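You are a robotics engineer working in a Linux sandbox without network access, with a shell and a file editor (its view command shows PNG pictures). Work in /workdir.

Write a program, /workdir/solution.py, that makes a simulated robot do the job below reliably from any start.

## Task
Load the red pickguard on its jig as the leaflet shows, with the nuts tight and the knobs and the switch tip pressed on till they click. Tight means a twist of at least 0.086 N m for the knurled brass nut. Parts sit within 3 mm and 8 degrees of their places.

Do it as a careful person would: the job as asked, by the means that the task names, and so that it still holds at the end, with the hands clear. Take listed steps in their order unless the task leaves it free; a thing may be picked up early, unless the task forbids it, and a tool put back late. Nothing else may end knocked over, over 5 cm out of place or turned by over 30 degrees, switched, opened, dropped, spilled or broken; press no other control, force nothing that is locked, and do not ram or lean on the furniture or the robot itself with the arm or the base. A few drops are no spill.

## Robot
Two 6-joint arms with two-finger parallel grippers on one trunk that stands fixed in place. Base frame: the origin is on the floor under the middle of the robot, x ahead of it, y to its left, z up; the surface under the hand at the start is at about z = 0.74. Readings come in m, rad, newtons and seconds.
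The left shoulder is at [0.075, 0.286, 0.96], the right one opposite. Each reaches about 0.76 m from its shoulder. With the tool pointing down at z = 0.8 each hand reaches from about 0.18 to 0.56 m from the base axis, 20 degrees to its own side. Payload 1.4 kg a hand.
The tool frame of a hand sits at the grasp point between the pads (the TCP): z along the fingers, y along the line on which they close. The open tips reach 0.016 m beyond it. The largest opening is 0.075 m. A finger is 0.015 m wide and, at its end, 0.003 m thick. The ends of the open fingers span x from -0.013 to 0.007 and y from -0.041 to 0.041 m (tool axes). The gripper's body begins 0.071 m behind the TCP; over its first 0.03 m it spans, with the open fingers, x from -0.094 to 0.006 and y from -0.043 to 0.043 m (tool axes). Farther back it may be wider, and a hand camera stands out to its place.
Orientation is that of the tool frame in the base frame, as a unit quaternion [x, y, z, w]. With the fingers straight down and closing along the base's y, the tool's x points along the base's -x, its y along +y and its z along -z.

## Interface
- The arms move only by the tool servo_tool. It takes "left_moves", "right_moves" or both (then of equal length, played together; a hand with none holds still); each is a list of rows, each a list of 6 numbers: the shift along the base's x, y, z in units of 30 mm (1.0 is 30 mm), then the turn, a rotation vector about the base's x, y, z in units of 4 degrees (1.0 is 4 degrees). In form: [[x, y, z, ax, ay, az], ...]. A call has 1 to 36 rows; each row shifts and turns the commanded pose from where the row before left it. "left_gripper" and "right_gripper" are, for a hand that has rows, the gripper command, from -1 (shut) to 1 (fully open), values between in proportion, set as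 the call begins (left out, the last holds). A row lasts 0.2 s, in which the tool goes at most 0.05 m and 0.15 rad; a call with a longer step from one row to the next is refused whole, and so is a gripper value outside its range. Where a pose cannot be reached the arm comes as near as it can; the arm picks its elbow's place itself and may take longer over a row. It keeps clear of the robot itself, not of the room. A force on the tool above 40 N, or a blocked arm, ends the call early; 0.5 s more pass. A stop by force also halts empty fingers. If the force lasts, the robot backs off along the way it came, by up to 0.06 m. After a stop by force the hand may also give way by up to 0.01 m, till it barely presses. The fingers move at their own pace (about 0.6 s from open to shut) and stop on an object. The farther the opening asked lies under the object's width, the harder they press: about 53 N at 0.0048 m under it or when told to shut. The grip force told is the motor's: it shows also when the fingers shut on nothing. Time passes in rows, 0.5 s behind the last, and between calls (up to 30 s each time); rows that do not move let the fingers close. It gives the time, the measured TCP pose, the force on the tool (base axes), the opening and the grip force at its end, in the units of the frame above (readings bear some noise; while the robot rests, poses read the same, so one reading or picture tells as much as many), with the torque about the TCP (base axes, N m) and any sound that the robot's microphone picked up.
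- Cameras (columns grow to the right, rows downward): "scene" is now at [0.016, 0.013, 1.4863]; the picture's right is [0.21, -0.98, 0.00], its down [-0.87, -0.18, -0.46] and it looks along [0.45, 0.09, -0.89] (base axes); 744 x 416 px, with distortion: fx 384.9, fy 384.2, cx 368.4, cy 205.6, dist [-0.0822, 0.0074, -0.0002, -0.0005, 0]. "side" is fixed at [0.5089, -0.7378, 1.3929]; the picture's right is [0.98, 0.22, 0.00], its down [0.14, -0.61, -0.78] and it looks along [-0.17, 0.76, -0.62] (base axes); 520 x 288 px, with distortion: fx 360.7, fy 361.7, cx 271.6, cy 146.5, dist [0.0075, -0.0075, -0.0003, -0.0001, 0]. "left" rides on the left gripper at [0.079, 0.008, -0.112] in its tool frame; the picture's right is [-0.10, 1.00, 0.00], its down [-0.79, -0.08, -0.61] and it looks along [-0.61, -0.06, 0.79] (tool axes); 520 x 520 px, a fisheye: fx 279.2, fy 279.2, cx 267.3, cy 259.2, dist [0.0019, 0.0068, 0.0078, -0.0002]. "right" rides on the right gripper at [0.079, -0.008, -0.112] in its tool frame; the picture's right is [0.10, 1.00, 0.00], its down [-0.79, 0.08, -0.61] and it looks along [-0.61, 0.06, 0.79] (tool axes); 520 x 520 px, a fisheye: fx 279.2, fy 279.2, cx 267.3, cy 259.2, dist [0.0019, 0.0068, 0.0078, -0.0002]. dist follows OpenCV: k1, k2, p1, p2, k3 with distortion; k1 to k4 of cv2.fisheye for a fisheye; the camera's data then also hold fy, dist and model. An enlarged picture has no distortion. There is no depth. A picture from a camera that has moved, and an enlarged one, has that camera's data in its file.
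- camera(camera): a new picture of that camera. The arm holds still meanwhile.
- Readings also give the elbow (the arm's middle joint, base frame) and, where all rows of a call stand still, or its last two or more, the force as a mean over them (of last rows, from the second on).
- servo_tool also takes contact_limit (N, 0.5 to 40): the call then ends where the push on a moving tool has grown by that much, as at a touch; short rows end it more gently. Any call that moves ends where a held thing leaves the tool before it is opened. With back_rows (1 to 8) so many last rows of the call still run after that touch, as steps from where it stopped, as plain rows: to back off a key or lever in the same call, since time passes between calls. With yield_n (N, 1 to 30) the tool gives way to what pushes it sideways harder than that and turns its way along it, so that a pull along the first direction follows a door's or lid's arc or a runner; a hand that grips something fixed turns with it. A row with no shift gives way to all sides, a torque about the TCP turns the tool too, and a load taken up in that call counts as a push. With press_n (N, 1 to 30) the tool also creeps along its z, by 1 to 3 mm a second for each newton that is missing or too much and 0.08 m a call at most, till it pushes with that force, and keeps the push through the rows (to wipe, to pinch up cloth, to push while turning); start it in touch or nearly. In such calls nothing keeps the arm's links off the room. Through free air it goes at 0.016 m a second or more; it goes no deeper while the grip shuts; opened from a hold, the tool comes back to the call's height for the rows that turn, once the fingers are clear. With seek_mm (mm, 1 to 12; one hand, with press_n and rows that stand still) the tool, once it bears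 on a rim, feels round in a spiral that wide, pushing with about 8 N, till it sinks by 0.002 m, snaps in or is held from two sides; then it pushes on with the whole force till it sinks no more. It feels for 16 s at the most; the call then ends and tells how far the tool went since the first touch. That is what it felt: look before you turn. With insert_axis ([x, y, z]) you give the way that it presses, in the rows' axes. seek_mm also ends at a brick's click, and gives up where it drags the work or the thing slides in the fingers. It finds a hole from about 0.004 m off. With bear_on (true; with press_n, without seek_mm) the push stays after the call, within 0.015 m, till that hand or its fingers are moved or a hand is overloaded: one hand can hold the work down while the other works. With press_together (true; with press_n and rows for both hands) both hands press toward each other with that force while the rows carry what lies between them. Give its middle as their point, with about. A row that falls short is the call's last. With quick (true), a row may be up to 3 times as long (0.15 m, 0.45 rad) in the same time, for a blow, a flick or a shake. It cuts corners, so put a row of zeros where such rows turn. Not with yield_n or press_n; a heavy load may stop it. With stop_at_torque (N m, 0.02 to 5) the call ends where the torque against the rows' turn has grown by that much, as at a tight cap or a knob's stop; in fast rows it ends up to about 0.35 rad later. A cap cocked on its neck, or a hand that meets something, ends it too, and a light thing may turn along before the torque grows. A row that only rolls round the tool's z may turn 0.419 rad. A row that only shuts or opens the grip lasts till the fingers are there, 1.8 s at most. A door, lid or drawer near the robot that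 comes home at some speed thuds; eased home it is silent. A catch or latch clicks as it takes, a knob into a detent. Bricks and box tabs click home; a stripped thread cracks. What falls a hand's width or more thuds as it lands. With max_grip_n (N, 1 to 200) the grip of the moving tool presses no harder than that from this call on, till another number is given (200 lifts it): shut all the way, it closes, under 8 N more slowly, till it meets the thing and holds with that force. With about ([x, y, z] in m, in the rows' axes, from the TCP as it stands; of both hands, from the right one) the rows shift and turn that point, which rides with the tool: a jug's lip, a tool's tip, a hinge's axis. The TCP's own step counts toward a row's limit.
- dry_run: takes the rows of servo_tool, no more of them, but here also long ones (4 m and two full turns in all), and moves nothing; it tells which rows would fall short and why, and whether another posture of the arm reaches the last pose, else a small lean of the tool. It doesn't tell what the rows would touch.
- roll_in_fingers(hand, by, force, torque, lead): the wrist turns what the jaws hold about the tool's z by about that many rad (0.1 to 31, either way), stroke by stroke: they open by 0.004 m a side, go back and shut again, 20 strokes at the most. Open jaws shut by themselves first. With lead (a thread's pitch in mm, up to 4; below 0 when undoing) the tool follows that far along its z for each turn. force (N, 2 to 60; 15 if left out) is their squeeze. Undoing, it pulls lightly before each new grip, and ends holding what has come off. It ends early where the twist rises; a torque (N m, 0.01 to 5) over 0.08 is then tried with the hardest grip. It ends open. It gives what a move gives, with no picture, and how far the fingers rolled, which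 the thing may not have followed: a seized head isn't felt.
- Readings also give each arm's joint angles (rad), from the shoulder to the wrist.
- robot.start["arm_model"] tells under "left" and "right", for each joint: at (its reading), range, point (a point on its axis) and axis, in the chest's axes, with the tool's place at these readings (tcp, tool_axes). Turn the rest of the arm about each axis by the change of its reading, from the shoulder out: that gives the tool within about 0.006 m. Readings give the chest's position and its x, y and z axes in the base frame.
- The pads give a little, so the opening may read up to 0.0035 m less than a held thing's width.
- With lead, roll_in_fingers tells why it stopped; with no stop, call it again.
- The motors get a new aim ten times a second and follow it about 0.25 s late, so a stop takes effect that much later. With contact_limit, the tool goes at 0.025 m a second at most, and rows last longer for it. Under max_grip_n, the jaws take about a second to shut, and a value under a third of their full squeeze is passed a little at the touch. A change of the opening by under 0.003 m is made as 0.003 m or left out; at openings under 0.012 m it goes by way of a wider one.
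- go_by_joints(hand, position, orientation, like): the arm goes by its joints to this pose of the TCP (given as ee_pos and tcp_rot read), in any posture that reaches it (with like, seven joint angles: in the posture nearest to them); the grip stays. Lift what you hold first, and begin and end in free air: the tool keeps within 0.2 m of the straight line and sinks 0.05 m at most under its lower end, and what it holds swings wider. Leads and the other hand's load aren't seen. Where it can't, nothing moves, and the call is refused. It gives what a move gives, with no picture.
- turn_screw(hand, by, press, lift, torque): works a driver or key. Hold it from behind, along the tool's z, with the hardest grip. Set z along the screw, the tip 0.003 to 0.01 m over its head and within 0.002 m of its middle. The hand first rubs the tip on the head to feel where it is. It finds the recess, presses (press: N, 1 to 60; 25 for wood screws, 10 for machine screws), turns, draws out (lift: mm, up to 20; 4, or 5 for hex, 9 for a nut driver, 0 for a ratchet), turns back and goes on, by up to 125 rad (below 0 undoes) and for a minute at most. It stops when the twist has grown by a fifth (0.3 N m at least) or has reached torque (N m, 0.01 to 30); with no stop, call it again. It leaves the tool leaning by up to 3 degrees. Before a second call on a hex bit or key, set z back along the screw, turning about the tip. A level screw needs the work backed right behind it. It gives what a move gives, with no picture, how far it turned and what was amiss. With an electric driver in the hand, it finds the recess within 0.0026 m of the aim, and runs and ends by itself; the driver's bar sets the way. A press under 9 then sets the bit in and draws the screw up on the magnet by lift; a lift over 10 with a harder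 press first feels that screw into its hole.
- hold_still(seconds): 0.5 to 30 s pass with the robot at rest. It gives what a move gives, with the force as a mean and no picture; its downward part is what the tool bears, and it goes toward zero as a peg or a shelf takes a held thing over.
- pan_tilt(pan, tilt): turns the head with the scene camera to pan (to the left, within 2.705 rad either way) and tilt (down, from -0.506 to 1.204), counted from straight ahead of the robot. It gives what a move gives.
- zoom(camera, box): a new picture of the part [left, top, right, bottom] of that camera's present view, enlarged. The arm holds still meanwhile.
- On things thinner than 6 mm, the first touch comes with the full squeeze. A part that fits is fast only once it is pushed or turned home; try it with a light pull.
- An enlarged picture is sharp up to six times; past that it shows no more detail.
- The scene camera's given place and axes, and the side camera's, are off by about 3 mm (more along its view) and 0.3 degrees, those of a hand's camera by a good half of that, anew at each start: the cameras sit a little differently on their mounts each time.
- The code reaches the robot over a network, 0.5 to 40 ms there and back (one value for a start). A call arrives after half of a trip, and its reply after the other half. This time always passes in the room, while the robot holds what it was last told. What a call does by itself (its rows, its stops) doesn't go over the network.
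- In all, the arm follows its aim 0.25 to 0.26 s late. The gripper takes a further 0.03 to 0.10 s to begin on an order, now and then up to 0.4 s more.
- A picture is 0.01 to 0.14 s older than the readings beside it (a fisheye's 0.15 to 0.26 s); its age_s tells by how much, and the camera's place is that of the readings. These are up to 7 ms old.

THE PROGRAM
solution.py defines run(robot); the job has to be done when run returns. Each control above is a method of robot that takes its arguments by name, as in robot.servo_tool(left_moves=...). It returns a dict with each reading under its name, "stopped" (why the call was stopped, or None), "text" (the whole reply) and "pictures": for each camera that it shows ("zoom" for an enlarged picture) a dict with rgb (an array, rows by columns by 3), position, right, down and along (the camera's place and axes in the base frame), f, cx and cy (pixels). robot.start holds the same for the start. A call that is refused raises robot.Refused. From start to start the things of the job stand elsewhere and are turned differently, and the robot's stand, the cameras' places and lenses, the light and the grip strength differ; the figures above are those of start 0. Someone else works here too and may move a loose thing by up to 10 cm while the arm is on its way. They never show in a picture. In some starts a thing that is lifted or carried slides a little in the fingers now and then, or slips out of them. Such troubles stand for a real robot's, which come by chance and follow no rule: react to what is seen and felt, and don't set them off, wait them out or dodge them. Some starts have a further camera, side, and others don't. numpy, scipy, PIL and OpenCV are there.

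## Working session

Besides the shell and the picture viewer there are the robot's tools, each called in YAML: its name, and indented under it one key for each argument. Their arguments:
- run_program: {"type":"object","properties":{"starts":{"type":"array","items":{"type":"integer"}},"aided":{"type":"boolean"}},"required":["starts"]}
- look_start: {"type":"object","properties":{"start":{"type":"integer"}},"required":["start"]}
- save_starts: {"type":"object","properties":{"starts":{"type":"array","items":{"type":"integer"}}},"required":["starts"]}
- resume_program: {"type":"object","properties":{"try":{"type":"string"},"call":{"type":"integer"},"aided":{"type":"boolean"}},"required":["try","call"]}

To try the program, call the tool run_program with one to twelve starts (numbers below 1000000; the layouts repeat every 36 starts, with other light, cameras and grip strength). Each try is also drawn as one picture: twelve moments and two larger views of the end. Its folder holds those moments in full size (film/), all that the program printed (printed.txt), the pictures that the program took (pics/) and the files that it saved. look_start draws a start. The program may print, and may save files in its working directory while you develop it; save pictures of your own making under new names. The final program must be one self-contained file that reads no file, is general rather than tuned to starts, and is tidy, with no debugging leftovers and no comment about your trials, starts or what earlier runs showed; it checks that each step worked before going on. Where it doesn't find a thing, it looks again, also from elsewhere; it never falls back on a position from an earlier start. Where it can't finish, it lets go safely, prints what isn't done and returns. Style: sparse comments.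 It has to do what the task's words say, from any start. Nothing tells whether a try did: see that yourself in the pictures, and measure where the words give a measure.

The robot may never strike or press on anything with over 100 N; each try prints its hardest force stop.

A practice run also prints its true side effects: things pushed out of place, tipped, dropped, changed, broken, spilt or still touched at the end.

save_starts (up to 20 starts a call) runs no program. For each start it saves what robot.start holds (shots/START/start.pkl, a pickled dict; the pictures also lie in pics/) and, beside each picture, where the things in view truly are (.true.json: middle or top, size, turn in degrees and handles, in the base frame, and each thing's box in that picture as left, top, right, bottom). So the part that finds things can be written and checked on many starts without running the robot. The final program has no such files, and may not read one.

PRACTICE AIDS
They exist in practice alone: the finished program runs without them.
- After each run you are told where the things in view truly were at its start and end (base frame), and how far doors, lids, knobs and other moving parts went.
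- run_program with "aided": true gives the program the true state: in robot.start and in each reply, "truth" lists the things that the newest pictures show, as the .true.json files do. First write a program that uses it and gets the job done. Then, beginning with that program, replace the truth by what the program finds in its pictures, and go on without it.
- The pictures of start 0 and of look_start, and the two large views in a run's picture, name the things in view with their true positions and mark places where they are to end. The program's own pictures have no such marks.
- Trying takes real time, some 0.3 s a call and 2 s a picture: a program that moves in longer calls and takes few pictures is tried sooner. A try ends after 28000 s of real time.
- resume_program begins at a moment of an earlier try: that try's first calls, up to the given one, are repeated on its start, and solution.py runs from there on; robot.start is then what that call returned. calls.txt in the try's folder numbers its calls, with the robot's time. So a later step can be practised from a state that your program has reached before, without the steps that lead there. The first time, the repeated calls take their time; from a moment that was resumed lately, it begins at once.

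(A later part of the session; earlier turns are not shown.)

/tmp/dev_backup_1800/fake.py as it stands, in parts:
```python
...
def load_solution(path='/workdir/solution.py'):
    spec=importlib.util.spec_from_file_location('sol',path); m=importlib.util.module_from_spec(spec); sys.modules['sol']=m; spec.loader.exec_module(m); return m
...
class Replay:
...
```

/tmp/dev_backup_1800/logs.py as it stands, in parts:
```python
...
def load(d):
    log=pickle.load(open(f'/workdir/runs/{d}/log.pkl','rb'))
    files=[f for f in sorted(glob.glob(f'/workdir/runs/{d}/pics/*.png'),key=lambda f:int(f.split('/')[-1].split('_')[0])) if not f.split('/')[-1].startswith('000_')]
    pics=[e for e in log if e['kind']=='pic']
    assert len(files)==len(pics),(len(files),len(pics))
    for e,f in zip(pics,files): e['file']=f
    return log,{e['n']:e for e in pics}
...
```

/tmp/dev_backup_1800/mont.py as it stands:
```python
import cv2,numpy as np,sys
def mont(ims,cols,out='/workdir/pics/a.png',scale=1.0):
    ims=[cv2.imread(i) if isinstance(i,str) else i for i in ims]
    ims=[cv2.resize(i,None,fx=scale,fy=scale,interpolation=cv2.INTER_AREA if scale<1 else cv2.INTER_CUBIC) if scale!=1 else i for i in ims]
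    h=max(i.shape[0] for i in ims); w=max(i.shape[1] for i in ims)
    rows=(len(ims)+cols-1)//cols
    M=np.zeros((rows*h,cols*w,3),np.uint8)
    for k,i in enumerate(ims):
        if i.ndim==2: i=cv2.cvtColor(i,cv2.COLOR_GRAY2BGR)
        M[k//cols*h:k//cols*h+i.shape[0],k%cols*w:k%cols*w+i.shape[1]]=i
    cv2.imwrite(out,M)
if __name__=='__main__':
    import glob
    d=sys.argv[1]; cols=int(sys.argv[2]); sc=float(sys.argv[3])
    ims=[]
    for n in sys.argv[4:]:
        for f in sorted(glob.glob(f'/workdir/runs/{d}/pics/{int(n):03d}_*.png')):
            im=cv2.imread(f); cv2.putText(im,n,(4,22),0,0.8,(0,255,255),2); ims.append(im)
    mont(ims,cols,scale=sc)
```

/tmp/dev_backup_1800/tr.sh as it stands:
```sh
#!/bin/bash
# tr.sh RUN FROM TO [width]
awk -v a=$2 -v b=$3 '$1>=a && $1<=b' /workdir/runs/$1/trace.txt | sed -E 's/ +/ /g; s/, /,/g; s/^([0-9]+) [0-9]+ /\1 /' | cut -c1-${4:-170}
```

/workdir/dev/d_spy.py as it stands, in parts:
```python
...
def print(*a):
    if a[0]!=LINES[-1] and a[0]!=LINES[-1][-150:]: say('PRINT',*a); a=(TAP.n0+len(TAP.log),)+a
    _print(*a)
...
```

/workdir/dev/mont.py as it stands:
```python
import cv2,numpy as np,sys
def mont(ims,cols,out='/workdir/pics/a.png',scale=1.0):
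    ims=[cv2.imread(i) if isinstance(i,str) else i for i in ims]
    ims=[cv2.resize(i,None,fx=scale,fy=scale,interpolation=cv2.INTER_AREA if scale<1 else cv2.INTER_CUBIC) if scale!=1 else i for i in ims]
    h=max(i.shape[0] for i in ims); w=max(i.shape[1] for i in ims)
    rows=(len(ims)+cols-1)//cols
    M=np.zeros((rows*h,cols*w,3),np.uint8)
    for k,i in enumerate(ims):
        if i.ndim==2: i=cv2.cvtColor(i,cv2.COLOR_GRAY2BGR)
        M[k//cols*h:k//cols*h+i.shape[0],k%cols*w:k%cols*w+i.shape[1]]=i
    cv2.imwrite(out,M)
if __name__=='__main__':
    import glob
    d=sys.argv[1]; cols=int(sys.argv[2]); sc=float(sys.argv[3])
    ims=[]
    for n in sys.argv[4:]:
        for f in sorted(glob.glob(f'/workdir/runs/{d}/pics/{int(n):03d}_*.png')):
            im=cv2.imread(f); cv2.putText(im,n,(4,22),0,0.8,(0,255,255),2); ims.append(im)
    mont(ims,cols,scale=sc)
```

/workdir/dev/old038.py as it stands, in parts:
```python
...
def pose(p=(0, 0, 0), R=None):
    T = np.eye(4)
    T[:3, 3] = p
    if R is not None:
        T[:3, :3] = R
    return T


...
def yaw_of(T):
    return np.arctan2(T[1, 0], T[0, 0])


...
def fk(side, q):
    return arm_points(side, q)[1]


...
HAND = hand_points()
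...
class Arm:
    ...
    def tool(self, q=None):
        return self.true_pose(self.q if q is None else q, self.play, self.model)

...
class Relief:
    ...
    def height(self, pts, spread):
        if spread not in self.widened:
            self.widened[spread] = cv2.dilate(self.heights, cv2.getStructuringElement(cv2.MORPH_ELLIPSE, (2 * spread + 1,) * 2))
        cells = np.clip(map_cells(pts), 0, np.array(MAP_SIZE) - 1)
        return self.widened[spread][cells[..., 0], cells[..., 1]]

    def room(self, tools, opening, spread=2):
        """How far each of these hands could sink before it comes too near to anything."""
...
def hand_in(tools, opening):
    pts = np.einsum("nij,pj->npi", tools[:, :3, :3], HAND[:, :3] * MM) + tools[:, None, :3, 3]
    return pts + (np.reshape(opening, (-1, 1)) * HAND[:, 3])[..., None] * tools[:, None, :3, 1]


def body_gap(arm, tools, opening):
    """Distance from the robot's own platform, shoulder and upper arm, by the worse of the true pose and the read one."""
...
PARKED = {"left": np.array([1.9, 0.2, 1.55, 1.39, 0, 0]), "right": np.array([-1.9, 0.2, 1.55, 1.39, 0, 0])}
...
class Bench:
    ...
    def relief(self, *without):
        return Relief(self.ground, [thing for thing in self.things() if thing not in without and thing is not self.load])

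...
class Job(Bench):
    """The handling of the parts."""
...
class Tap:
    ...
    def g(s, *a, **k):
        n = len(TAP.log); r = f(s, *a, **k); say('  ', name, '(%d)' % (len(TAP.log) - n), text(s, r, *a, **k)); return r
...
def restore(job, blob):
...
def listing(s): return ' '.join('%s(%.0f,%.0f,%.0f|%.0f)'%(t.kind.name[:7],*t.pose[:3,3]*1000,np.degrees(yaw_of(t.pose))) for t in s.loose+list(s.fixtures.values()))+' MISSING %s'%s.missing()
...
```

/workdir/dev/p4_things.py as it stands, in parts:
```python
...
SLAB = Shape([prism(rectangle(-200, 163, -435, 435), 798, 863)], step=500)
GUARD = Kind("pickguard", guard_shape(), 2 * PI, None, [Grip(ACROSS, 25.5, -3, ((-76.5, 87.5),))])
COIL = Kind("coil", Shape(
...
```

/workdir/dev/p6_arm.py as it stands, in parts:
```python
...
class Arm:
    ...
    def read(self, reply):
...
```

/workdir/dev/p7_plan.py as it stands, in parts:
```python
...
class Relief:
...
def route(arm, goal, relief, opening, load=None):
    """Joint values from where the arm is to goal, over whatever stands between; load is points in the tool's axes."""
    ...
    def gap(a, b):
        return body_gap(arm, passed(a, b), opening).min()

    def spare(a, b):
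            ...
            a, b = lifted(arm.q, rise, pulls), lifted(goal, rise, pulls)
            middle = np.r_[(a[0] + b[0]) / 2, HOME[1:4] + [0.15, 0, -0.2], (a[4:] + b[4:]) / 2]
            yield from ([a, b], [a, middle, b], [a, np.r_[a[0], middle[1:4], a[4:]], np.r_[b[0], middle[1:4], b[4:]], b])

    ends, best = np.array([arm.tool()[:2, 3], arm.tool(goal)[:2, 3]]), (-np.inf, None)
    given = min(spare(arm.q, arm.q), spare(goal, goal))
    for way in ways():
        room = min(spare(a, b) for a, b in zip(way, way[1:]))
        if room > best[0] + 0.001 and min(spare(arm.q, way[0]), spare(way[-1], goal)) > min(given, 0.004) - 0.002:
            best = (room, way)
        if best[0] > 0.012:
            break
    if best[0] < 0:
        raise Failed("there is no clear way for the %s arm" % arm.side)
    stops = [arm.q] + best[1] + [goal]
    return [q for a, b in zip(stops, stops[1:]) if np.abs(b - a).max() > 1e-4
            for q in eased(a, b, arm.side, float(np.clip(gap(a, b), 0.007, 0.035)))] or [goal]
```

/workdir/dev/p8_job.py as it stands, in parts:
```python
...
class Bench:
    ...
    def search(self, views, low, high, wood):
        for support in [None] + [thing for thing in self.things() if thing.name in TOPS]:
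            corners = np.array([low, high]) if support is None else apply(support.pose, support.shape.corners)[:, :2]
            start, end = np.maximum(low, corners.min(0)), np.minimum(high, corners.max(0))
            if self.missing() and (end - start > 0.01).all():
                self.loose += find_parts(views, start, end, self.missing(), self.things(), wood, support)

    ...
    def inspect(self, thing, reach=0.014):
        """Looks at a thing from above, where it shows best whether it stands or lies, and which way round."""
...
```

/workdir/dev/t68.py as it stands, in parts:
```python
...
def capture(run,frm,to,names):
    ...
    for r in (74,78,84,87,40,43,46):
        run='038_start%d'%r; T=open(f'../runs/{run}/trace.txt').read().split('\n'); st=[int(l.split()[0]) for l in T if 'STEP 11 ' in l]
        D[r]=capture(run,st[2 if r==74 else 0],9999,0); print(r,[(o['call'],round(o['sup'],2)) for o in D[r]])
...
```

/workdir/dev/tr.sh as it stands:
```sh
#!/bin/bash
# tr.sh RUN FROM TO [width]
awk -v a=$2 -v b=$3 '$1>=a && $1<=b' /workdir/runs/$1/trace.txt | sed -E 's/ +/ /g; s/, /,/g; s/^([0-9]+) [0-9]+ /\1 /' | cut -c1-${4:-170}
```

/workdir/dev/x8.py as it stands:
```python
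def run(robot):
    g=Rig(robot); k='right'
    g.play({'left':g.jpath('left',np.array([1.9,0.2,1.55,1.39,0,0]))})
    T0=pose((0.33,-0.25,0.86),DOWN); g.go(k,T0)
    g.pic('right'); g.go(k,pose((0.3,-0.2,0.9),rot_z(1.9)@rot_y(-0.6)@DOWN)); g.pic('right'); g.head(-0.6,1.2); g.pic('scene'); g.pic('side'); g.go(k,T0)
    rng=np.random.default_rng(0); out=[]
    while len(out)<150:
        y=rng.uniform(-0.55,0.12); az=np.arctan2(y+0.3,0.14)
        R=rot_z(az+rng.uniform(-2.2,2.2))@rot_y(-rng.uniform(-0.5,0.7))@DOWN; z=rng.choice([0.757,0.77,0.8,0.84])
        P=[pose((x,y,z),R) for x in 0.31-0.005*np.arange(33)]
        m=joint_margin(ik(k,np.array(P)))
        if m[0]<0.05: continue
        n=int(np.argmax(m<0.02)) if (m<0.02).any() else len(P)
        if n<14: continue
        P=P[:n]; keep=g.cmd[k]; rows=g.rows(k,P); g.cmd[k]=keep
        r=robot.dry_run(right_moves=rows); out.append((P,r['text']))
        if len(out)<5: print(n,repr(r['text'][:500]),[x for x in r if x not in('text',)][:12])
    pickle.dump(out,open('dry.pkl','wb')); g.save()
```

View /workdir/pics/a.png

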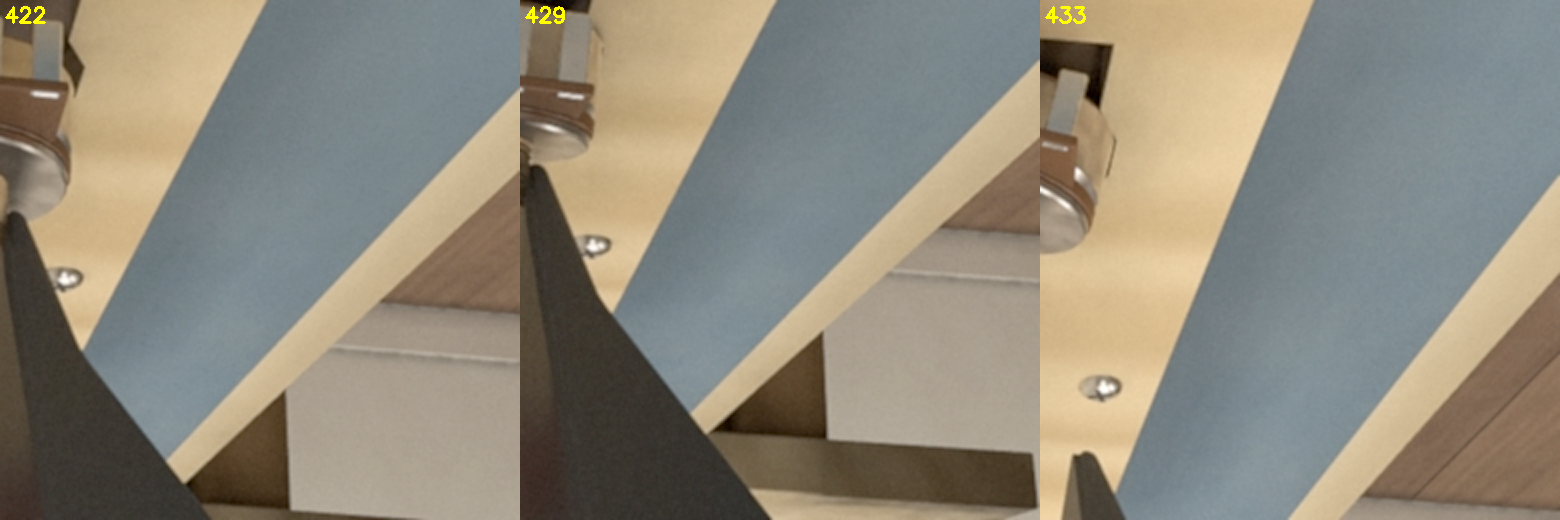

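```bash
cd /workdir/dev; cat crop.py | head -20; python crop.py 480 0.42 0 038_start39:422:0.47,0.62 038_start39:429:0.47,0.6 038_start39:433:0.47,0.66 2>&1 | tail -1
```

```text
# crop.py SIZE FRACTION marks run:call[:cx,cy] ... -> a.png
from fake import *
from mont import mont
ims=[]; size,fr=int(sys.argv[1]),float(sys.argv[2])
for a in sys.argv[4:]:
    p=a.split(':'); R=Replay(p[0]); c=min(R.pic,key=lambda k:abs(k-int(p[1])-0.1)); im=cv2.imread(R.pic[c]); h,w=im.shape[:2]
    cx,cy=map(float,p[2].split(',')) if len(p)>2 else (0.5,0.5); r=int(fr*h/2)
    x,y=int(np.clip(cx*w,r,w-r)),int(np.clip(cy*h,r,h-r)); im=cv2.resize(im[y-r:y+r,x-r:x+r],(size,size),interpolation=cv2.INTER_CUBIC)
    im=(255*(im/255.)**0.7).astype(np.uint8)
    for j,(n,who,uv) in enumerate([m for m in R.d['marks'] if m[0]==c and sys.argv[3]=='1']):
        for u in (uv-[x-r,y-r]+0.5)*size/(2*r)-0.5:
            if abs(u).max()<3000: cv2.circle(im,(int(u[0]*16),int(u[1]*16)),20,[(0,255,0),(255,0,255),(0,0,255),(255,255,0)][j%4],-1,cv2.LINE_AA,4)
    cv2.putText(im,str(c),(4,22),0,0.7,(0,255,255),2); ims.append(im)
mont(ims,min(4,len(ims)),'/workdir/pics/a.png')
```

View /workdir/pics/a.png

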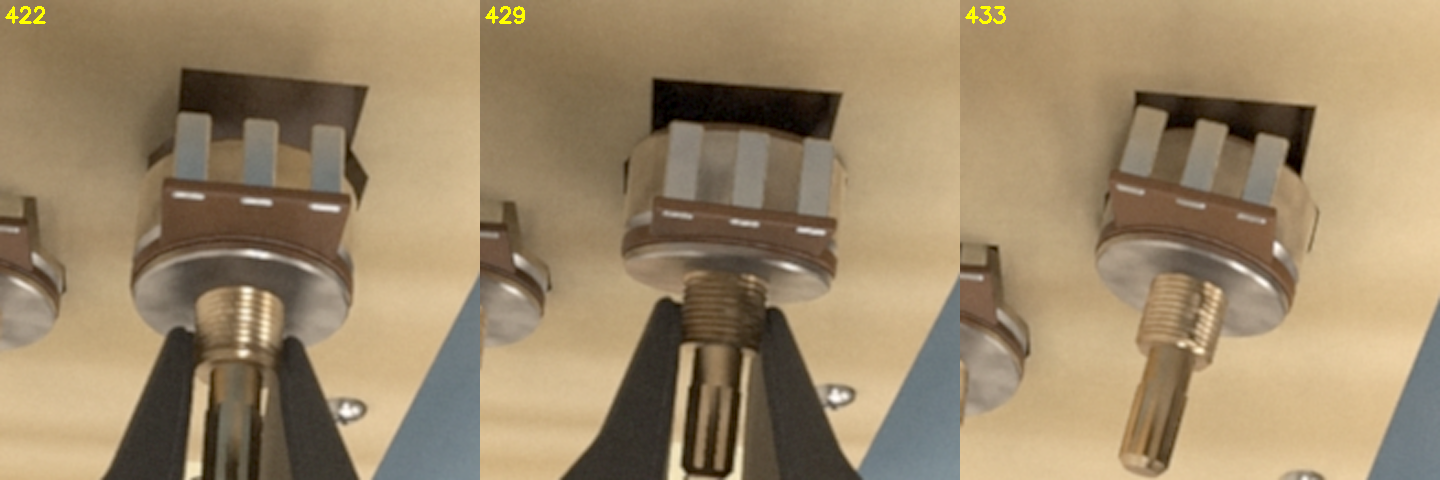

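```bash
cd /workdir/dev; cat > t70.py <<'EOF'
from t68 import *
for r in sys.argv[1:]:
    run='038_start'+r; T=open(f'../runs/{run}/trace.txt').read().split('\n'); out=[]
    for l in T:
        if ' STEP ' in l and 'pickguard' not in l:
            try: out+=capture(run,int(l.split()[0]),9999,0)
            except Exception as e: print(run,l,repr(e)[:100])
    pickle.dump(out,open(f'/tmp/held{r}.pkl','wb')); print(r,len(out),flush=True)
EOF
export OMP_NUM_THREADS=1 OPENBLAS_NUM_THREADS=1; (timeout 1500 python t70.py 39 46 > /tmp/t70a.txt 2>&1 &); (timeout 1500 python t70.py 74 40 > /tmp/t70b.txt 2>&1 &) ; sed -n '/STEP 3 /,/STEP 4 /p' ../runs/038_start41/trace.txt | tail -12 | cut -c1-200; grep -E "FAILED|PRINT|CRASH" ../runs/038_start41/trace.txt | cut -c1-150
```

```text
158 292    descend (1) f 1.5 above 0.5 z -8.5 F [-0.8, -1.2, 2.3] 
159 292    fit fit_mounted sup 0.84 n 314 [-0.0, -1.1, -0.9] [-0.2, 0.0, -0.1]
159 292    fit see_held sup 0.78 n 100 [0.0, -0.2, -0.3] [-0.1, -0.2, -0.2]
159 292    sight (1) part-point [0.4, 0.6, -7.8] -0.1
161 294    grip (1) 23.3
162 296    move (1) [-0.0, 0.2, -0.7] [0.1, -0.1, -0.0]
163 296    fit fit_mounted sup 0.84 n 361 [-0.8, -0.2, -0.4] [-0.1, 0.1, 0.0]
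163 296    sight (1) 
163 296    fit check_seated sup 0.80 n 141 [0.4, -0.1, 0.2] [-0.1, 0.0, 0.1]
163 296    fit refit sup 0.79 n 141 [0.4, 0.2, 0.0] [-0.0, 0.0, 0.0]
163 296    check_seated (1) SEATED coil [0.4, 0.2, 0.0] [-0.0, 0.0, 0.0]
163 296 STEP 4 cover
164 305 FAILED Failed('there is no clear way for the right arm')
164 305 PRINT Trouble: there is no clear way for the right arm
167 319 PRINT Trouble: there is no clear way for the right arm
170 333 PRINT Trouble: there is no clear way for the right arm
173 347 PRINT Trouble: there is no clear way for the right arm
176 361 PRINT Trouble: there is no clear way for the right arm
179 375 PRINT Trouble: there is no clear way for the right arm
182 389 PRINT Trouble: there is no clear way for the right arm
182 389 PRINT Stopped: there is no clear way for the right arm
185 403 PRINT Trouble: there is no clear way for the right arm
185 403 PRINT Not done: cover, cover, cover, pot, pot, pot, switch, pickguard, nut, nut, nut, knob, knob, knob, switch tip
```

```bash
cd /workdir/dev; cat > t71.py <<'EOF'
from fake import *
np.set_printoptions(precision=2,suppress=True,linewidth=200)
m=load_solution('old038.py'); R=Replay('038_start41'); m.TAP=m.Tap(R); m.LINES.append(''); job=m.Job(m.TAP); m.restore(job,R.d['saved'][163])
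arm=job.active; rel=job.relief(); print(arm.side,arm.q,arm.tool()[:3,3],-arm.tool()[2,:3],arm.opening,'jig',job.jig.pose[:3,3],job.low,job.high)
print(m.listing(job))
for q in (arm.q,m.PARKED[arm.side]):
    T=arm.tool(q)[None]; print(T[0,:3,3],'room',[rel.room(T,arm.opening,s)[0] for s in (1,8)],'gap',m.body_gap(arm,T,arm.opening))
T=arm.tool()[None]; pts=m.hand_in(T,arm.opening)[0]; g=pts[:,2]-rel.height(pts,7); i=g.argmin(); print(pts[i],g[i],m.HAND[i])
for n,t in job.fixtures.items(): print(n,t.pose[:3,3],np.degrees(m.yaw_of(t.pose)))
EOF
python t71.py; python -c "
import json,glob
for t in json.load(open(glob.glob('/workdir/shots/5/pics/*scene*.true.json')[0])):
    if 'leaf' in str(t) or 'card' in str(t): print(str(t)[:300])" 2>&1 | head -3
```

```text
right [1.  1.1 0.9 0.7 0.2 0.3] [0.3 0.2 0.8] [ 0.5 -0.   0.8] 0.023399999999999997 jig [0.4 0.2 0.8] [ 0.2 -0.2] [0.7 0.6]
pickgua(391,465,761|-2) cover(479,-111,740|81) cover(366,-177,740|61) cover(323,-21,740|7) switch(183,513,740|43) pot(409,-13,740|59) pot(496,-41,740|49) knob(397,-88,740|0) knob(578,-47,740|-0) knob(255,-181,740|0) nut(291,35,740|0) nut(268,-83,740|0) nut(435,-136,740|-0) lying s(482,334,740|170) pot(199,-167,740|85) stand(391,465,761|-2) leaflet(552,200,740|0) bar(212,-53,740|90) MISSING []
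[0.3 0.2 0.8] room [np.float64(0.03349854794775553), np.float64(0.023500538702913687)] gap [0.1]
[-0.  -0.6  1. ] room [np.float64(0.17333985532071616), np.float64(0.17333985532071616)] gap [0.1]
[0.4 0.2 0.8] 0.023500538702913687 [ 7.   0.  16.  -0.5]
stand [0.4 0.5 0.8] -2.342999607386959
leaflet [0.6 0.2 0.7] 0.12236648328115013
bar [ 0.2 -0.1  0.7] 89.81333641349251
```

```bash
cd /workdir/dev; cat >> t71.py <<'EOF'
np.set_printoptions(precision=3)
import inspect
src=inspect.getsource(m.route).replace("        if room > best[0] + 0.001 and","        print([round(spare(a,b)*1e3) for a,b in zip([arm.q]+way,way+[goal])],[round(gap(a,b)*1e3) for a,b in zip([arm.q]+way,way+[goal])],arm.tool(way[0])[:3,3])\n        if room > best[0] + 0.001 and")
exec(src,m.__dict__)
try: m.route(arm,m.PARKED[arm.side],rel,arm.opening)
except m.Failed as e: print(e)
print(arm.q)
for i in (163,164,165,166):
    n,kw,r=R.d['log'][i]; print(n,r.get('right_ee_pos'),len(kw.get('right_moves',[])),r.get('stopped'))
EOF
python t71.py | tail -30
```

```text
leaflet [0.6 0.2 0.7] 0.12236648328115013
bar [ 0.2 -0.1  0.7] 89.81333641349251
0 [33, -121, 173] [119, 88, 88] [0.344 0.213 0.821]
0 [33, -110, 169] [119, 85, 85] [0.344 0.213 0.833]
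0 [33, -97, 161] [119, 80, 80] [0.344 0.213 0.846]
0 [33, -95, 173] [119, 88, 88] [0.344 0.213 0.866]
0 [33, -80, 173] [119, 88, 88] [0.344 0.213 0.891]
0 [33, -59, 173] [119, 88, 88] [0.329 0.187 0.921]
0 [33, -23, 173] [119, 88, 88] [0.323 0.177 0.961]
0 [33, -97, 161] [119, 80, 80] [0.344 0.213 0.846]
0 [33, -50, 126, 161] [119, 100, 80, 80] [0.344 0.213 0.846]
0 [33, 58, -7, 120, 161] [119, 85, 85, 80, 80] [0.344 0.213 0.846]
0 [33, -80, 173] [119, 88, 88] [0.344 0.213 0.891]
0 [33, -42, 126, 173] [119, 100, 88, 88] [0.344 0.213 0.891]
0 [33, 100, -7, 120, 173] [119, 86, 86, 88, 88] [0.344 0.213 0.891]
0 [33, -23, 173] [119, 88, 88] [0.323 0.177 0.961]
0 [33, -21, 125, 173] [119, 100, 88, 88] [0.323 0.177 0.961]
0 [33, 159, -7, 120, 173] [119, 87, 87, 88, 88] [0.323 0.177 0.961]
0 [33, -60, 173] [105, 88, 88] [0.307 0.148 0.872]
0 [33, -27, 125, 173] [105, 100, 88, 88] [0.307 0.148 0.872]
0 [33, 84, -7, 120, 173] [105, 86, 86, 88, 88] [0.307 0.148 0.872]
0 [33, -8, 173] [118, 88, 88] [0.295 0.126 0.922]
0 [33, -18, 125, 173] [118, 100, 88, 88] [0.295 0.126 0.922]
0 [33, 135, -7, 120, 173] [118, 87, 87, 88, 88] [0.295 0.126 0.922]
there is no clear way for the right arm
[1.047 1.067 0.88  0.667 0.189 0.278]
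servo_tool [0.5751, -0.1217, 0.7976] 33 None
go_by_joints [0.5754, -0.1215, 0.799] 0 None
servo_tool [0.5415, -0.0416, 0.87] 36 None
servo_tool [0.5752, -0.123, 0.7983] 10 None
```

```bash
cd /workdir/dev; python - <<'EOF'
from fake import *
np.set_printoptions(precision=3,suppress=True)
m=load_solution('old038.py')
for t in ([0.35,1.55,1.0],[0.2,1.55,1.39],[0.1,1.5,1.3],[-0.1,1.55,1.4],[0,1.3,1.45],[-0.2,1.5,1.45]):
    T=m.fk('right',np.r_[0,t,0,0]); p=m.hand_in(T[None],0.075)[0]; print(t,T[:3,3],p.min(0),p.max(0))
EOF
cat /tmp/t70a.txt /tmp/t70b.txt | cut -c1-120
```

```text
[0.35, 1.55, 1.0] [ 0.4 -0.3  0.9] [ 0.3 -0.4  0.9] [ 0.5 -0.2  1.2]
[0.2, 1.55, 1.39] [ 0.3 -0.3  1. ] [ 0.2 -0.4  1. ] [ 0.4 -0.2  1.2]
[0.1, 1.5, 1.3] [ 0.4 -0.3  1. ] [ 0.2 -0.4  1. ] [ 0.4 -0.2  1.3]
[-0.1, 1.55, 1.4] [ 0.3 -0.3  1.1] [ 0.2 -0.4  1.1] [ 0.4 -0.2  1.3]
[0, 1.3, 1.45] [ 0.4 -0.3  1.1] [ 0.2 -0.4  1.1] [ 0.4 -0.2  1.3]
[-0.2, 1.5, 1.45] [ 0.3 -0.3  1.1] [ 0.2 -0.4  1.1] [ 0.4 -0.2  1.3]
```

```bash
cd /workdir/dev; grep -n "HOME" p*.py | cut -c1-120; for a in "038_start40 476 486" "038_start87 74 78" "038_start87 1488 1494"; do ./tr.sh $a 170 | tail -7; echo; done
```

```text
p7_plan.py:76:HOME = np.array([0, 0.2, 1.55, 1.2, 0, 0])
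p7_plan.py:270:            middle = np.r_[(a[0] + b[0]) / 2, HOME[1:4] + [0.15, 0, -0.2], (a[4:] + b[4:]) / 2]
481 move (1) [0.8,-1.2,1.6] [-0.3,-0.1,0.4]
483 settle (2) err 0.3 at [-0.2,-0.2,-0.3] [0.3,0.3,0.8]
484 grip (1) 15.3
485 grip (1) 14.6
486 ! servo_tool stopped in row 6 (left hand): the held thing left the tool; the commanded pose is now the measured one
486 FAILED Failed('the left arm was stopped')
486 PRINT Trouble: the left arm was stopped

74 grip (1) 64.5
75 grip (1) 63.5
76 move (1) [-2.3,2.4,-3.9] [0.7,0.5,-0.0]
77 fit see_held sup 0.76 n 226 [0.3,1.1,0.5] [0.0,-0.3,0.1]
78 ! servo_tool stopped in row 12 (left hand): the held thing left the tool; the commanded pose is now the measured one
78 FAILED Failed('the left arm was stopped on its way')
78 PRINT Trouble: the left arm was stopped on its way

1490 descend (1) f 5 above 3.4 z 7.1 F [0.4,-0.8,8.3] 
1491 descend (1) f 9 above 1.2 z 6.3 F [-0.4,0.9,11.3] 
1492 descend (1) f 13 above 0.9 z 5.2 F [-1.3,0.5,14.7] 
1493 descend (1) f 17 above 0.6 z 3.9 F [-1.1,1.3,20.3] 
1494 ! servo_tool stopped in row 9 (left hand): the arm was blocked; the commanded pose is now the measured one
1494 FAILED Failed('the left arm was stopped')
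1494 PRINT Trouble: the left arm was stopped
```

```bash
cd /workdir/dev; grep -E "STEP|FAILED" ../runs/038_start87/trace.txt | tail -7 | cut -c1-100; ./tr.sh 038_start87 1474 1510 190 | grep -v fit_mounted; echo; ./tr.sh 038_start40 $(grep "STEP 18" ../runs/038_start40/trace.txt | head -1 | cut -d' ' -f1) 9999 200 | grep -v -E "fit_mounted|match|move|see_held" | head -40
```

```text
1362 1846 STEP 16 knob
1395 1881 STEP 17 knob
1428 1916 STEP 18 switch tip
1494 2029 FAILED Failed('the left arm was stopped')
1498 2034 STEP 18 switch tip
1500 2040 FAILED Failed('the switch tip is not where it was')
1511 2050 STEP 18 switch tip
1478 settle (8) err 0.3 at [0.0,0.0,1.1] [0.1,0.0,0.1]
1485 feel True 3.4,-2.1,2.2 1.1,-0.9,-1.5 1.0,-0.9,-1.5 0.9,-0.8,-1.0 1.0,-0.8,-1.7 1.1,-0.9,-1.4 0.5,-0.5,-2.1 [0.2,0.1,0.0]
1486 descend (1) f 4 above 1.6 z 21.0 F [0.4,-0.2,7.3] 
1487 descend (1) f 8 above -10.7 z 8.2 F [2.3,-1.4,6.5] 
1488 descend (1) f 12 above -0.7 z 5.6 F [0.2,0.1,13.3] 
1489 fit see_held sup 0.56 n 22 [0.0,-0.1,0.1] [-0.0,-0.0,-0.0]
1489 sight (1) part-point [1.9,-0.6,-13.8] 0.0
1490 descend (1) f 5 above 3.4 z 7.1 F [0.4,-0.8,8.3] 
1491 descend (1) f 9 above 1.2 z 6.3 F [-0.4,0.9,11.3] 
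1492 descend (1) f 13 above 0.9 z 5.2 F [-1.3,0.5,14.7] 
1493 descend (1) f 17 above 0.6 z 3.9 F [-1.1,1.3,20.3] 
1494 ! servo_tool stopped in row 9 (left hand): the arm was blocked; the commanded pose is now the measured one
1494 FAILED Failed('the left arm was stopped')
1494 PRINT Trouble: the left arm was stopped
1497 grip (1) 21.7
1498 move (1) [0.0,-0.4,-1.2] [0.1,-0.0,-0.2]
1498 STEP 18 switch tip
1500 sight (1) 
1500 fit resume sup 0.21 n 40 [1.1,0.8,0.4] [-1.0,0.2,0.0]
1500 fit resume sup 0.21 n 40 [-0.2,1.1,-0.3] [0.4,-0.8,-0.0]
1500 fit resume sup 0.15 n 40 [0.1,-0.4,0.2] [-0.1,1.3,0.0]
1500 fit resume sup 0.19 n 40 [-0.3,0.7,-0.2] [-0.3,0.8,-0.0]
1500 FAILED Failed('the switch tip is not where it was')
1500 PRINT Trouble: the switch tip is not where it was

1156 sight (1) 
1156 fit check_seated sup 0.66 n 100 [0.2,-0.3,-0.2] [-0.3,-0.3,0.0]
1156 fit refit sup 0.66 n 100 [0.2,-0.3,-0.0] [-0.0,-0.0,0.0]
1156 check_seated (1) SEATED knob [0.2,-0.3,-0.2] [-0.0,-0.0,0.0]
1156 STEP 18 switch tip
1158 inspect (2) lying switch tip [280.8,248.9,739.8] 37
1158 PICK lying switch tip left [280.8,248.9,739.8] w 11.8 lean -22 final
1170 settle (6) err 0.6 at [0.6,0.0,1.0] [0.2,-0.8,-0.2]
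1171 grip (1) 11.2
1172 grip (1) 10.9
1179 grip (1) 21.8
1182 inspect (2) switch tip [284.7,197.0,740.3] -80
1182 stand_up (8) STOOD
1182 PICK switch tip left [284.7,197.0,740.3] w 11.8 lean 22 final
1192 settle (6) err 1.6 at [1.3,-0.9,2.1] [0.7,-1.1,-0.3]
1193 grip (1) 10.5
1194 grip (1) 10.5
1199 fit refit sup 0.65 n 34 [-0.3,-0.4,-0.0] [0.0,-0.0,0.1]
1199 sight (1) part-point [0.5,-1.3,11.5] 0.2
1205 settle (6) err 1.1 at [0.1,0.0,3.9] [0.8,0.3,0.2]
1207 fit refit sup 0.67 n 34 [-0.2,-0.3,-0.0] [0.0,-0.0,0.0]
1207 sight (2) part-point [-0.2,0.1,3.4] 0.3
1215 settle (8) err 0.4 at [-0.1,-0.2,1.4] [0.8,0.2,0.0]
1227 feel False 0.9,-0.9,0.1 0.8,-0.9,-0.4 0.1,-0.2,-0.8 0.9,-1.0,-0.6 0.9,-0.9,-0.7 0.2,-0.4,-1.2 0.0,-0.2,-1.3 0.1,-0.3,-0.7 -0.0,-0.2,-0.7 0.6,-0.7,-1.1 -0.0,-0.2,-1.3 0.3,-0.4,-1.3 [1.0,0.4,0.0]
1228 descend (1) f 4 above 1.6 z 21.8 F [0.3,-0.8,5.7] 
1229 descend (1) f 8 above 0.7 z 20.5 F [0.1,-0.4,11.7] 
1230 descend (1) f 12 above 0.5 z 19.0 F [0.4,-0.7,14.0] 
1231 sight (1) part-point [-2.6,-2.4,-3.0] 0.1
1236 settle (4) err 0.7 at [0.2,-0.9,4.0] [0.4,0.4,-0.3]
1238 fit refit sup 0.65 n 34 [-0.1,-0.0,-0.0] [-0.0,-0.0,0.1]
1238 sight (2) part-point [0.1,-1.6,4.4] -0.1
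1246 settle (8) err 0.6 at [0.8,-0.8,2.1] [0.6,-0.5,-0.1]
1258 feel False 1.1,-1.0,1.7 0.5,-0.5,1.2 0.6,-0.7,1.5 0.5,-0.5,1.3 0.5,-0.7,1.4 0.2,-0.5,0.6 0.2,-0.5,0.8 0.2,-0.4,0.8 0.2,-0.4,0.8 0.2,-0.4,0.8 0.2,-0.4,0.9 0.3,-0.4,0.9 [0.9,-0.1,-0.1]
1259 descend (1) f 4 above 1.1 z 21.5 F [0.3,0.1,8.2] 
1260 descend (1) f 8 above 1.3 z 20.9 F [0.8,-0.8,9.1] 
1261 descend (1) f 12 above -0.2 z 18.7 F [1.2,-0.2,15.1] 
1262 sight (1) part-point [-0.6,-2.1,-2.8] -0.2
1269 settle (6) err 1.0 at [1.3,-1.1,2.3] [0.3,-0.0,0.2]
1271 fit refit sup 0.66 n 33 [-0.2,0.1,-0.0] [-0.0,-0.0,-0.0]
1271 sight (2) part-point [1.2,-0.9,1.7] 0.4
```

```bash
cd /workdir/dev; python crop.py 400 0.55 1 038_start87:1470 038_start87:1489 038_start87:1500 038_start87:1511 038_start40:1207 038_start40:1231 038_start40:1238 038_start40:1262 2>&1 | tail -1; for r in 78 84 43 46; do echo == $r; ./tr.sh 038_start$r $(grep "STEP 18" ../runs/038_start$r/trace.txt | head -1 | cut -d' ' -f1) 9999 400 | grep -E "PICK sw|feel|descend|FAILED|SEATED sw" | sed -E 's/(feel \w+).* (\S+ \S+ \S+)$/\1 .. \2/' | cut -c1-90 | head -16; done
```

```text
== 78
1289 FAILED Failed('the fingers did not close on the switch tip')
1314 FAILED Failed('the fingers did not close on the switch tip')
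1349 PICK switch tip right [330.1,-261.3,740.1] w 11.8 lean -0 final
1377 feel True .. 0.1,0.2,-1.9 0.1,0.2,-2.5 [-0.2,0.3,-0.0]
1378 descend (1) f 4 above 0.2 z 19.2 F [0.4,0.0,4.2] 
1379 descend (1) f 8 above -1.1 z 16.1 F [-0.1,-0.4,8.8] 
1380 descend (1) f 12 above -2.9 z 11.2 F [0.9,0.7,14.1] snap
1385 check_seated (1) SEATED switch tip [0.0,0.0,1.2] [0.0,0.0,0.0]
== 84
1705 PICK switch tip right [331.7,-168.2,740.2] w 11.8 lean -0 final
1733 feel True .. -0.2,-0.0,-1.6 -0.2,0.0,-2.1 [-0.3,1.3,-0.5]
1734 descend (1) f 4 above 1.7 z 21.1 F [-0.1,0.5,5.5] 
1735 descend (1) f 8 above -0.2 z 18.9 F [-0.4,0.6,8.3] 
1736 descend (1) f 12 above -3.1 z 13.8 F [-1.6,-0.3,12.4] snap
1741 check_seated (1) SEATED switch tip [0.0,0.0,1.8] [0.0,0.0,0.0]
== 43
1145 PICK switch tip left [230.5,226.1,740.3] w 11.8 lean -12 final
1169 feel True .. 1.1,-1.1,-1.9 1.0,-1.0,-2.2 [-0.2,0.4,0.4]
1170 descend (1) f 4 above -0.6 z 18.7 F [1.2,0.7,6.2] 
1171 descend (1) f 8 above -4.6 z 12.1 F [0.8,-0.4,5.7] snap
1176 check_seated (1) SEATED switch tip [0.0,0.0,1.3] [0.0,0.0,0.0]
== 46
1543 PICK switch tip right [322.1,-214.8,740.1] w 11.8 lean 22 final
1569 feel True .. 1.0,1.0,-0.8 0.9,1.1,-4.1 [0.1,0.1,0.3]
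1570 descend (1) f 4 above -0.9 z 16.5 F [-1.4,-1.0,7.1] 
1571 descend (1) f 8 above 0.5 z 15.0 F [-1.5,-1.4,11.5] 
1572 descend (1) f 12 above 1.6 z 14.6 F [-0.6,0.6,14.9] 
1574 descend (1) f 5 above 3.0 z 15.4 F [-0.4,0.1,8.2] 
1575 descend (1) f 9 above 1.3 z 14.7 F [-1.1,-1.0,9.9] 
1576 descend (1) f 13 above 1.2 z 13.9 F [-0.6,-0.3,14.8] 
1577 descend (1) f 17 above 1.0 z 12.9 F [-1.9,-1.7,19.5] 
1578 descend (1) f 21 above -2.7 z 8.1 F [0.7,0.0,21.6] 
1579 descend (1) f 25 above -3.3 z 2.8 F [-1.8,-0.3,26.3] 
1582 FAILED Failed('the switch tip does not click')
1585 FAILED Failed('the switch tip is not where it was')
1601 PICK switch tip left [446.8,86.1,777.8] w 11.8 lean -0 final
1619 feel True .. -0.2,-0.2,1.2 -1.1,0.3,-4.6 [0.6,0.6,0.1]
1620 descend (1) f 4 above -4.9 z 12.1 F [0.7,0.3,2.5] 
```

View /workdir/pics/a.png

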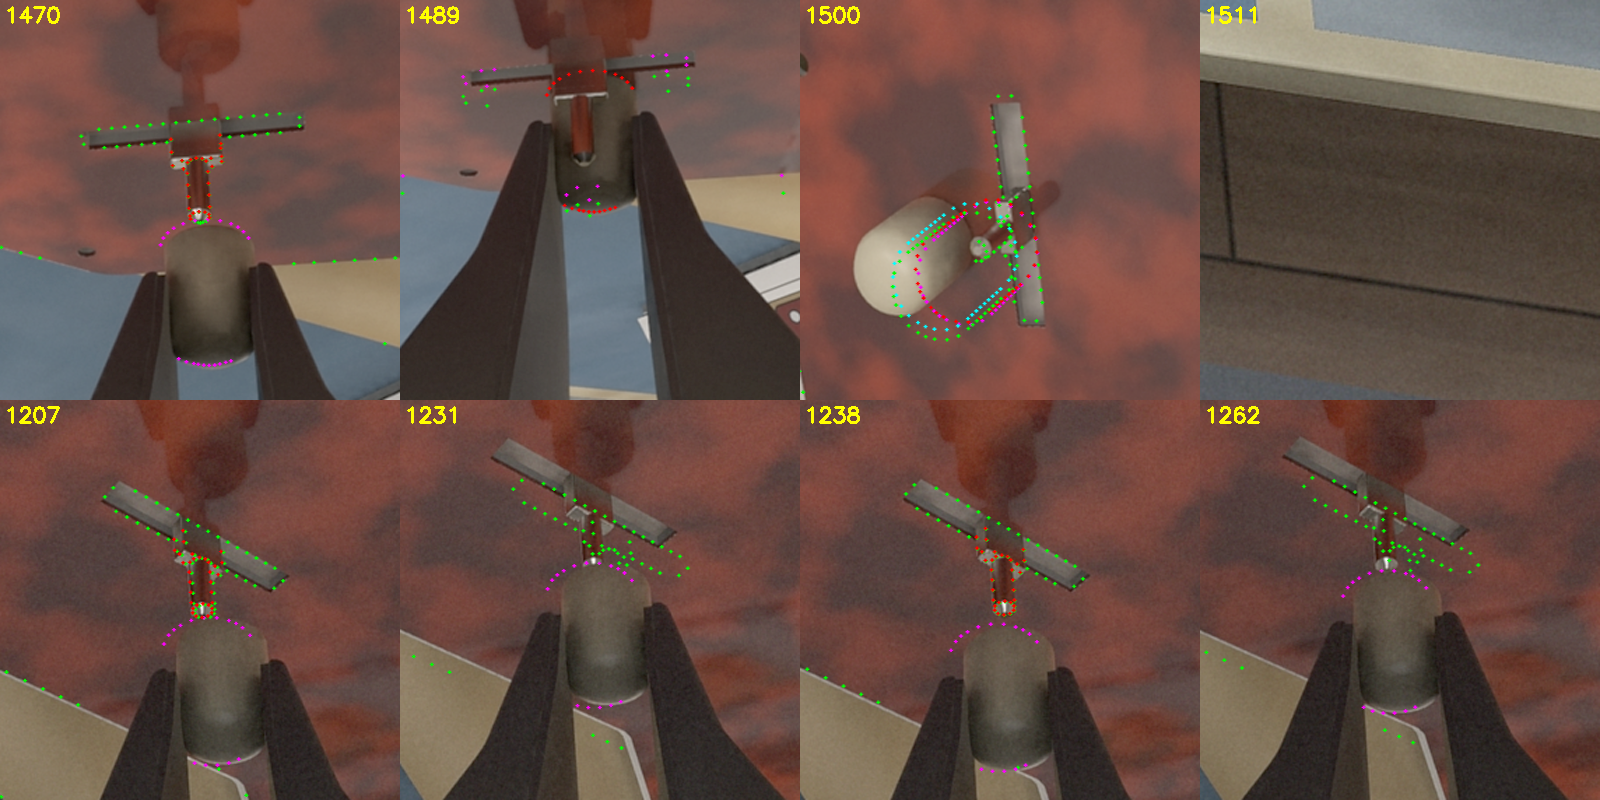

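```bash
cd /workdir/dev; cat > st1.py <<'EOF'
import glob,re,sys,collections
import numpy as np
S=collections.defaultdict(list)
for f in sorted(sum((glob.glob(f'/workdir/runs/{p}*/trace.txt') for p in sys.argv[1:]),[])):
    cur=None
    for l in open(f):
        t=l.split()
        if len(t)<3: continue
        if t[2]=='PICK':
            mm=re.search(r'PICK (.*) (left|right) .*lean (-?\d+) (final|via)',l); cur=dict(kind=mm[1],lean=int(mm[3]),n=0,ok=False) if mm[4]=='final' and 'lying' not in mm[1] else None
            if cur: S[cur['kind']].append(cur)
        elif cur and t[2]=='feel' and not cur.get('end'): cur['n']+=1
        elif cur and t[2] in('swing',) and not cur.get('end'): cur['n']-=1; cur['end']=cur['ok']=True
        elif cur and t[2]=='check_seated': cur['ok']=True; cur=None
        elif cur and t[2]=='FAILED': cur=None
for k,L in S.items():
    by=collections.defaultdict(list)
    for c in L:
        if c['n']: by[c['lean']].append(str(c['n']%10) if c['ok'] else 'X')
    print(k,' '.join('%d:%s'%(a,''.join(sorted(b))) for a,b in sorted(by.items())))
EOF
python st1.py 036 037 038; cat /tmp/t70a.txt /tmp/t70b.txt | grep -v "^038" 
```

```text
coil 0:111X 12:11111111 22:1111111111111 32:1111111111111113 42:111111111111X 50:1111111133
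cover -22:111 -12:11 0:111111111 12:11111111 22:11111111112 32:1111111 42:111111111111XXXX 50:11111XX
pot -22:1 -12:1155 0:1111111111111111111111111111112222XXXXXX 12:111112 22:1122 32:1X 42:11X
switch -22:111 -12:1 0:111112 12:1 32:11 42:12
pickguard 
nut -12:1111 0:1111111111111111111111111111113 12:2 22:111 42:1
knob -12:11115 0:1111111111111111111112222X 22:1124 32:1 50:3
switch tip -22:X -12:1X 0:112XXXXXXXXXX 12:566XXXXXX 22:1XXX 32:3X
39 38
74 71
40 84
```

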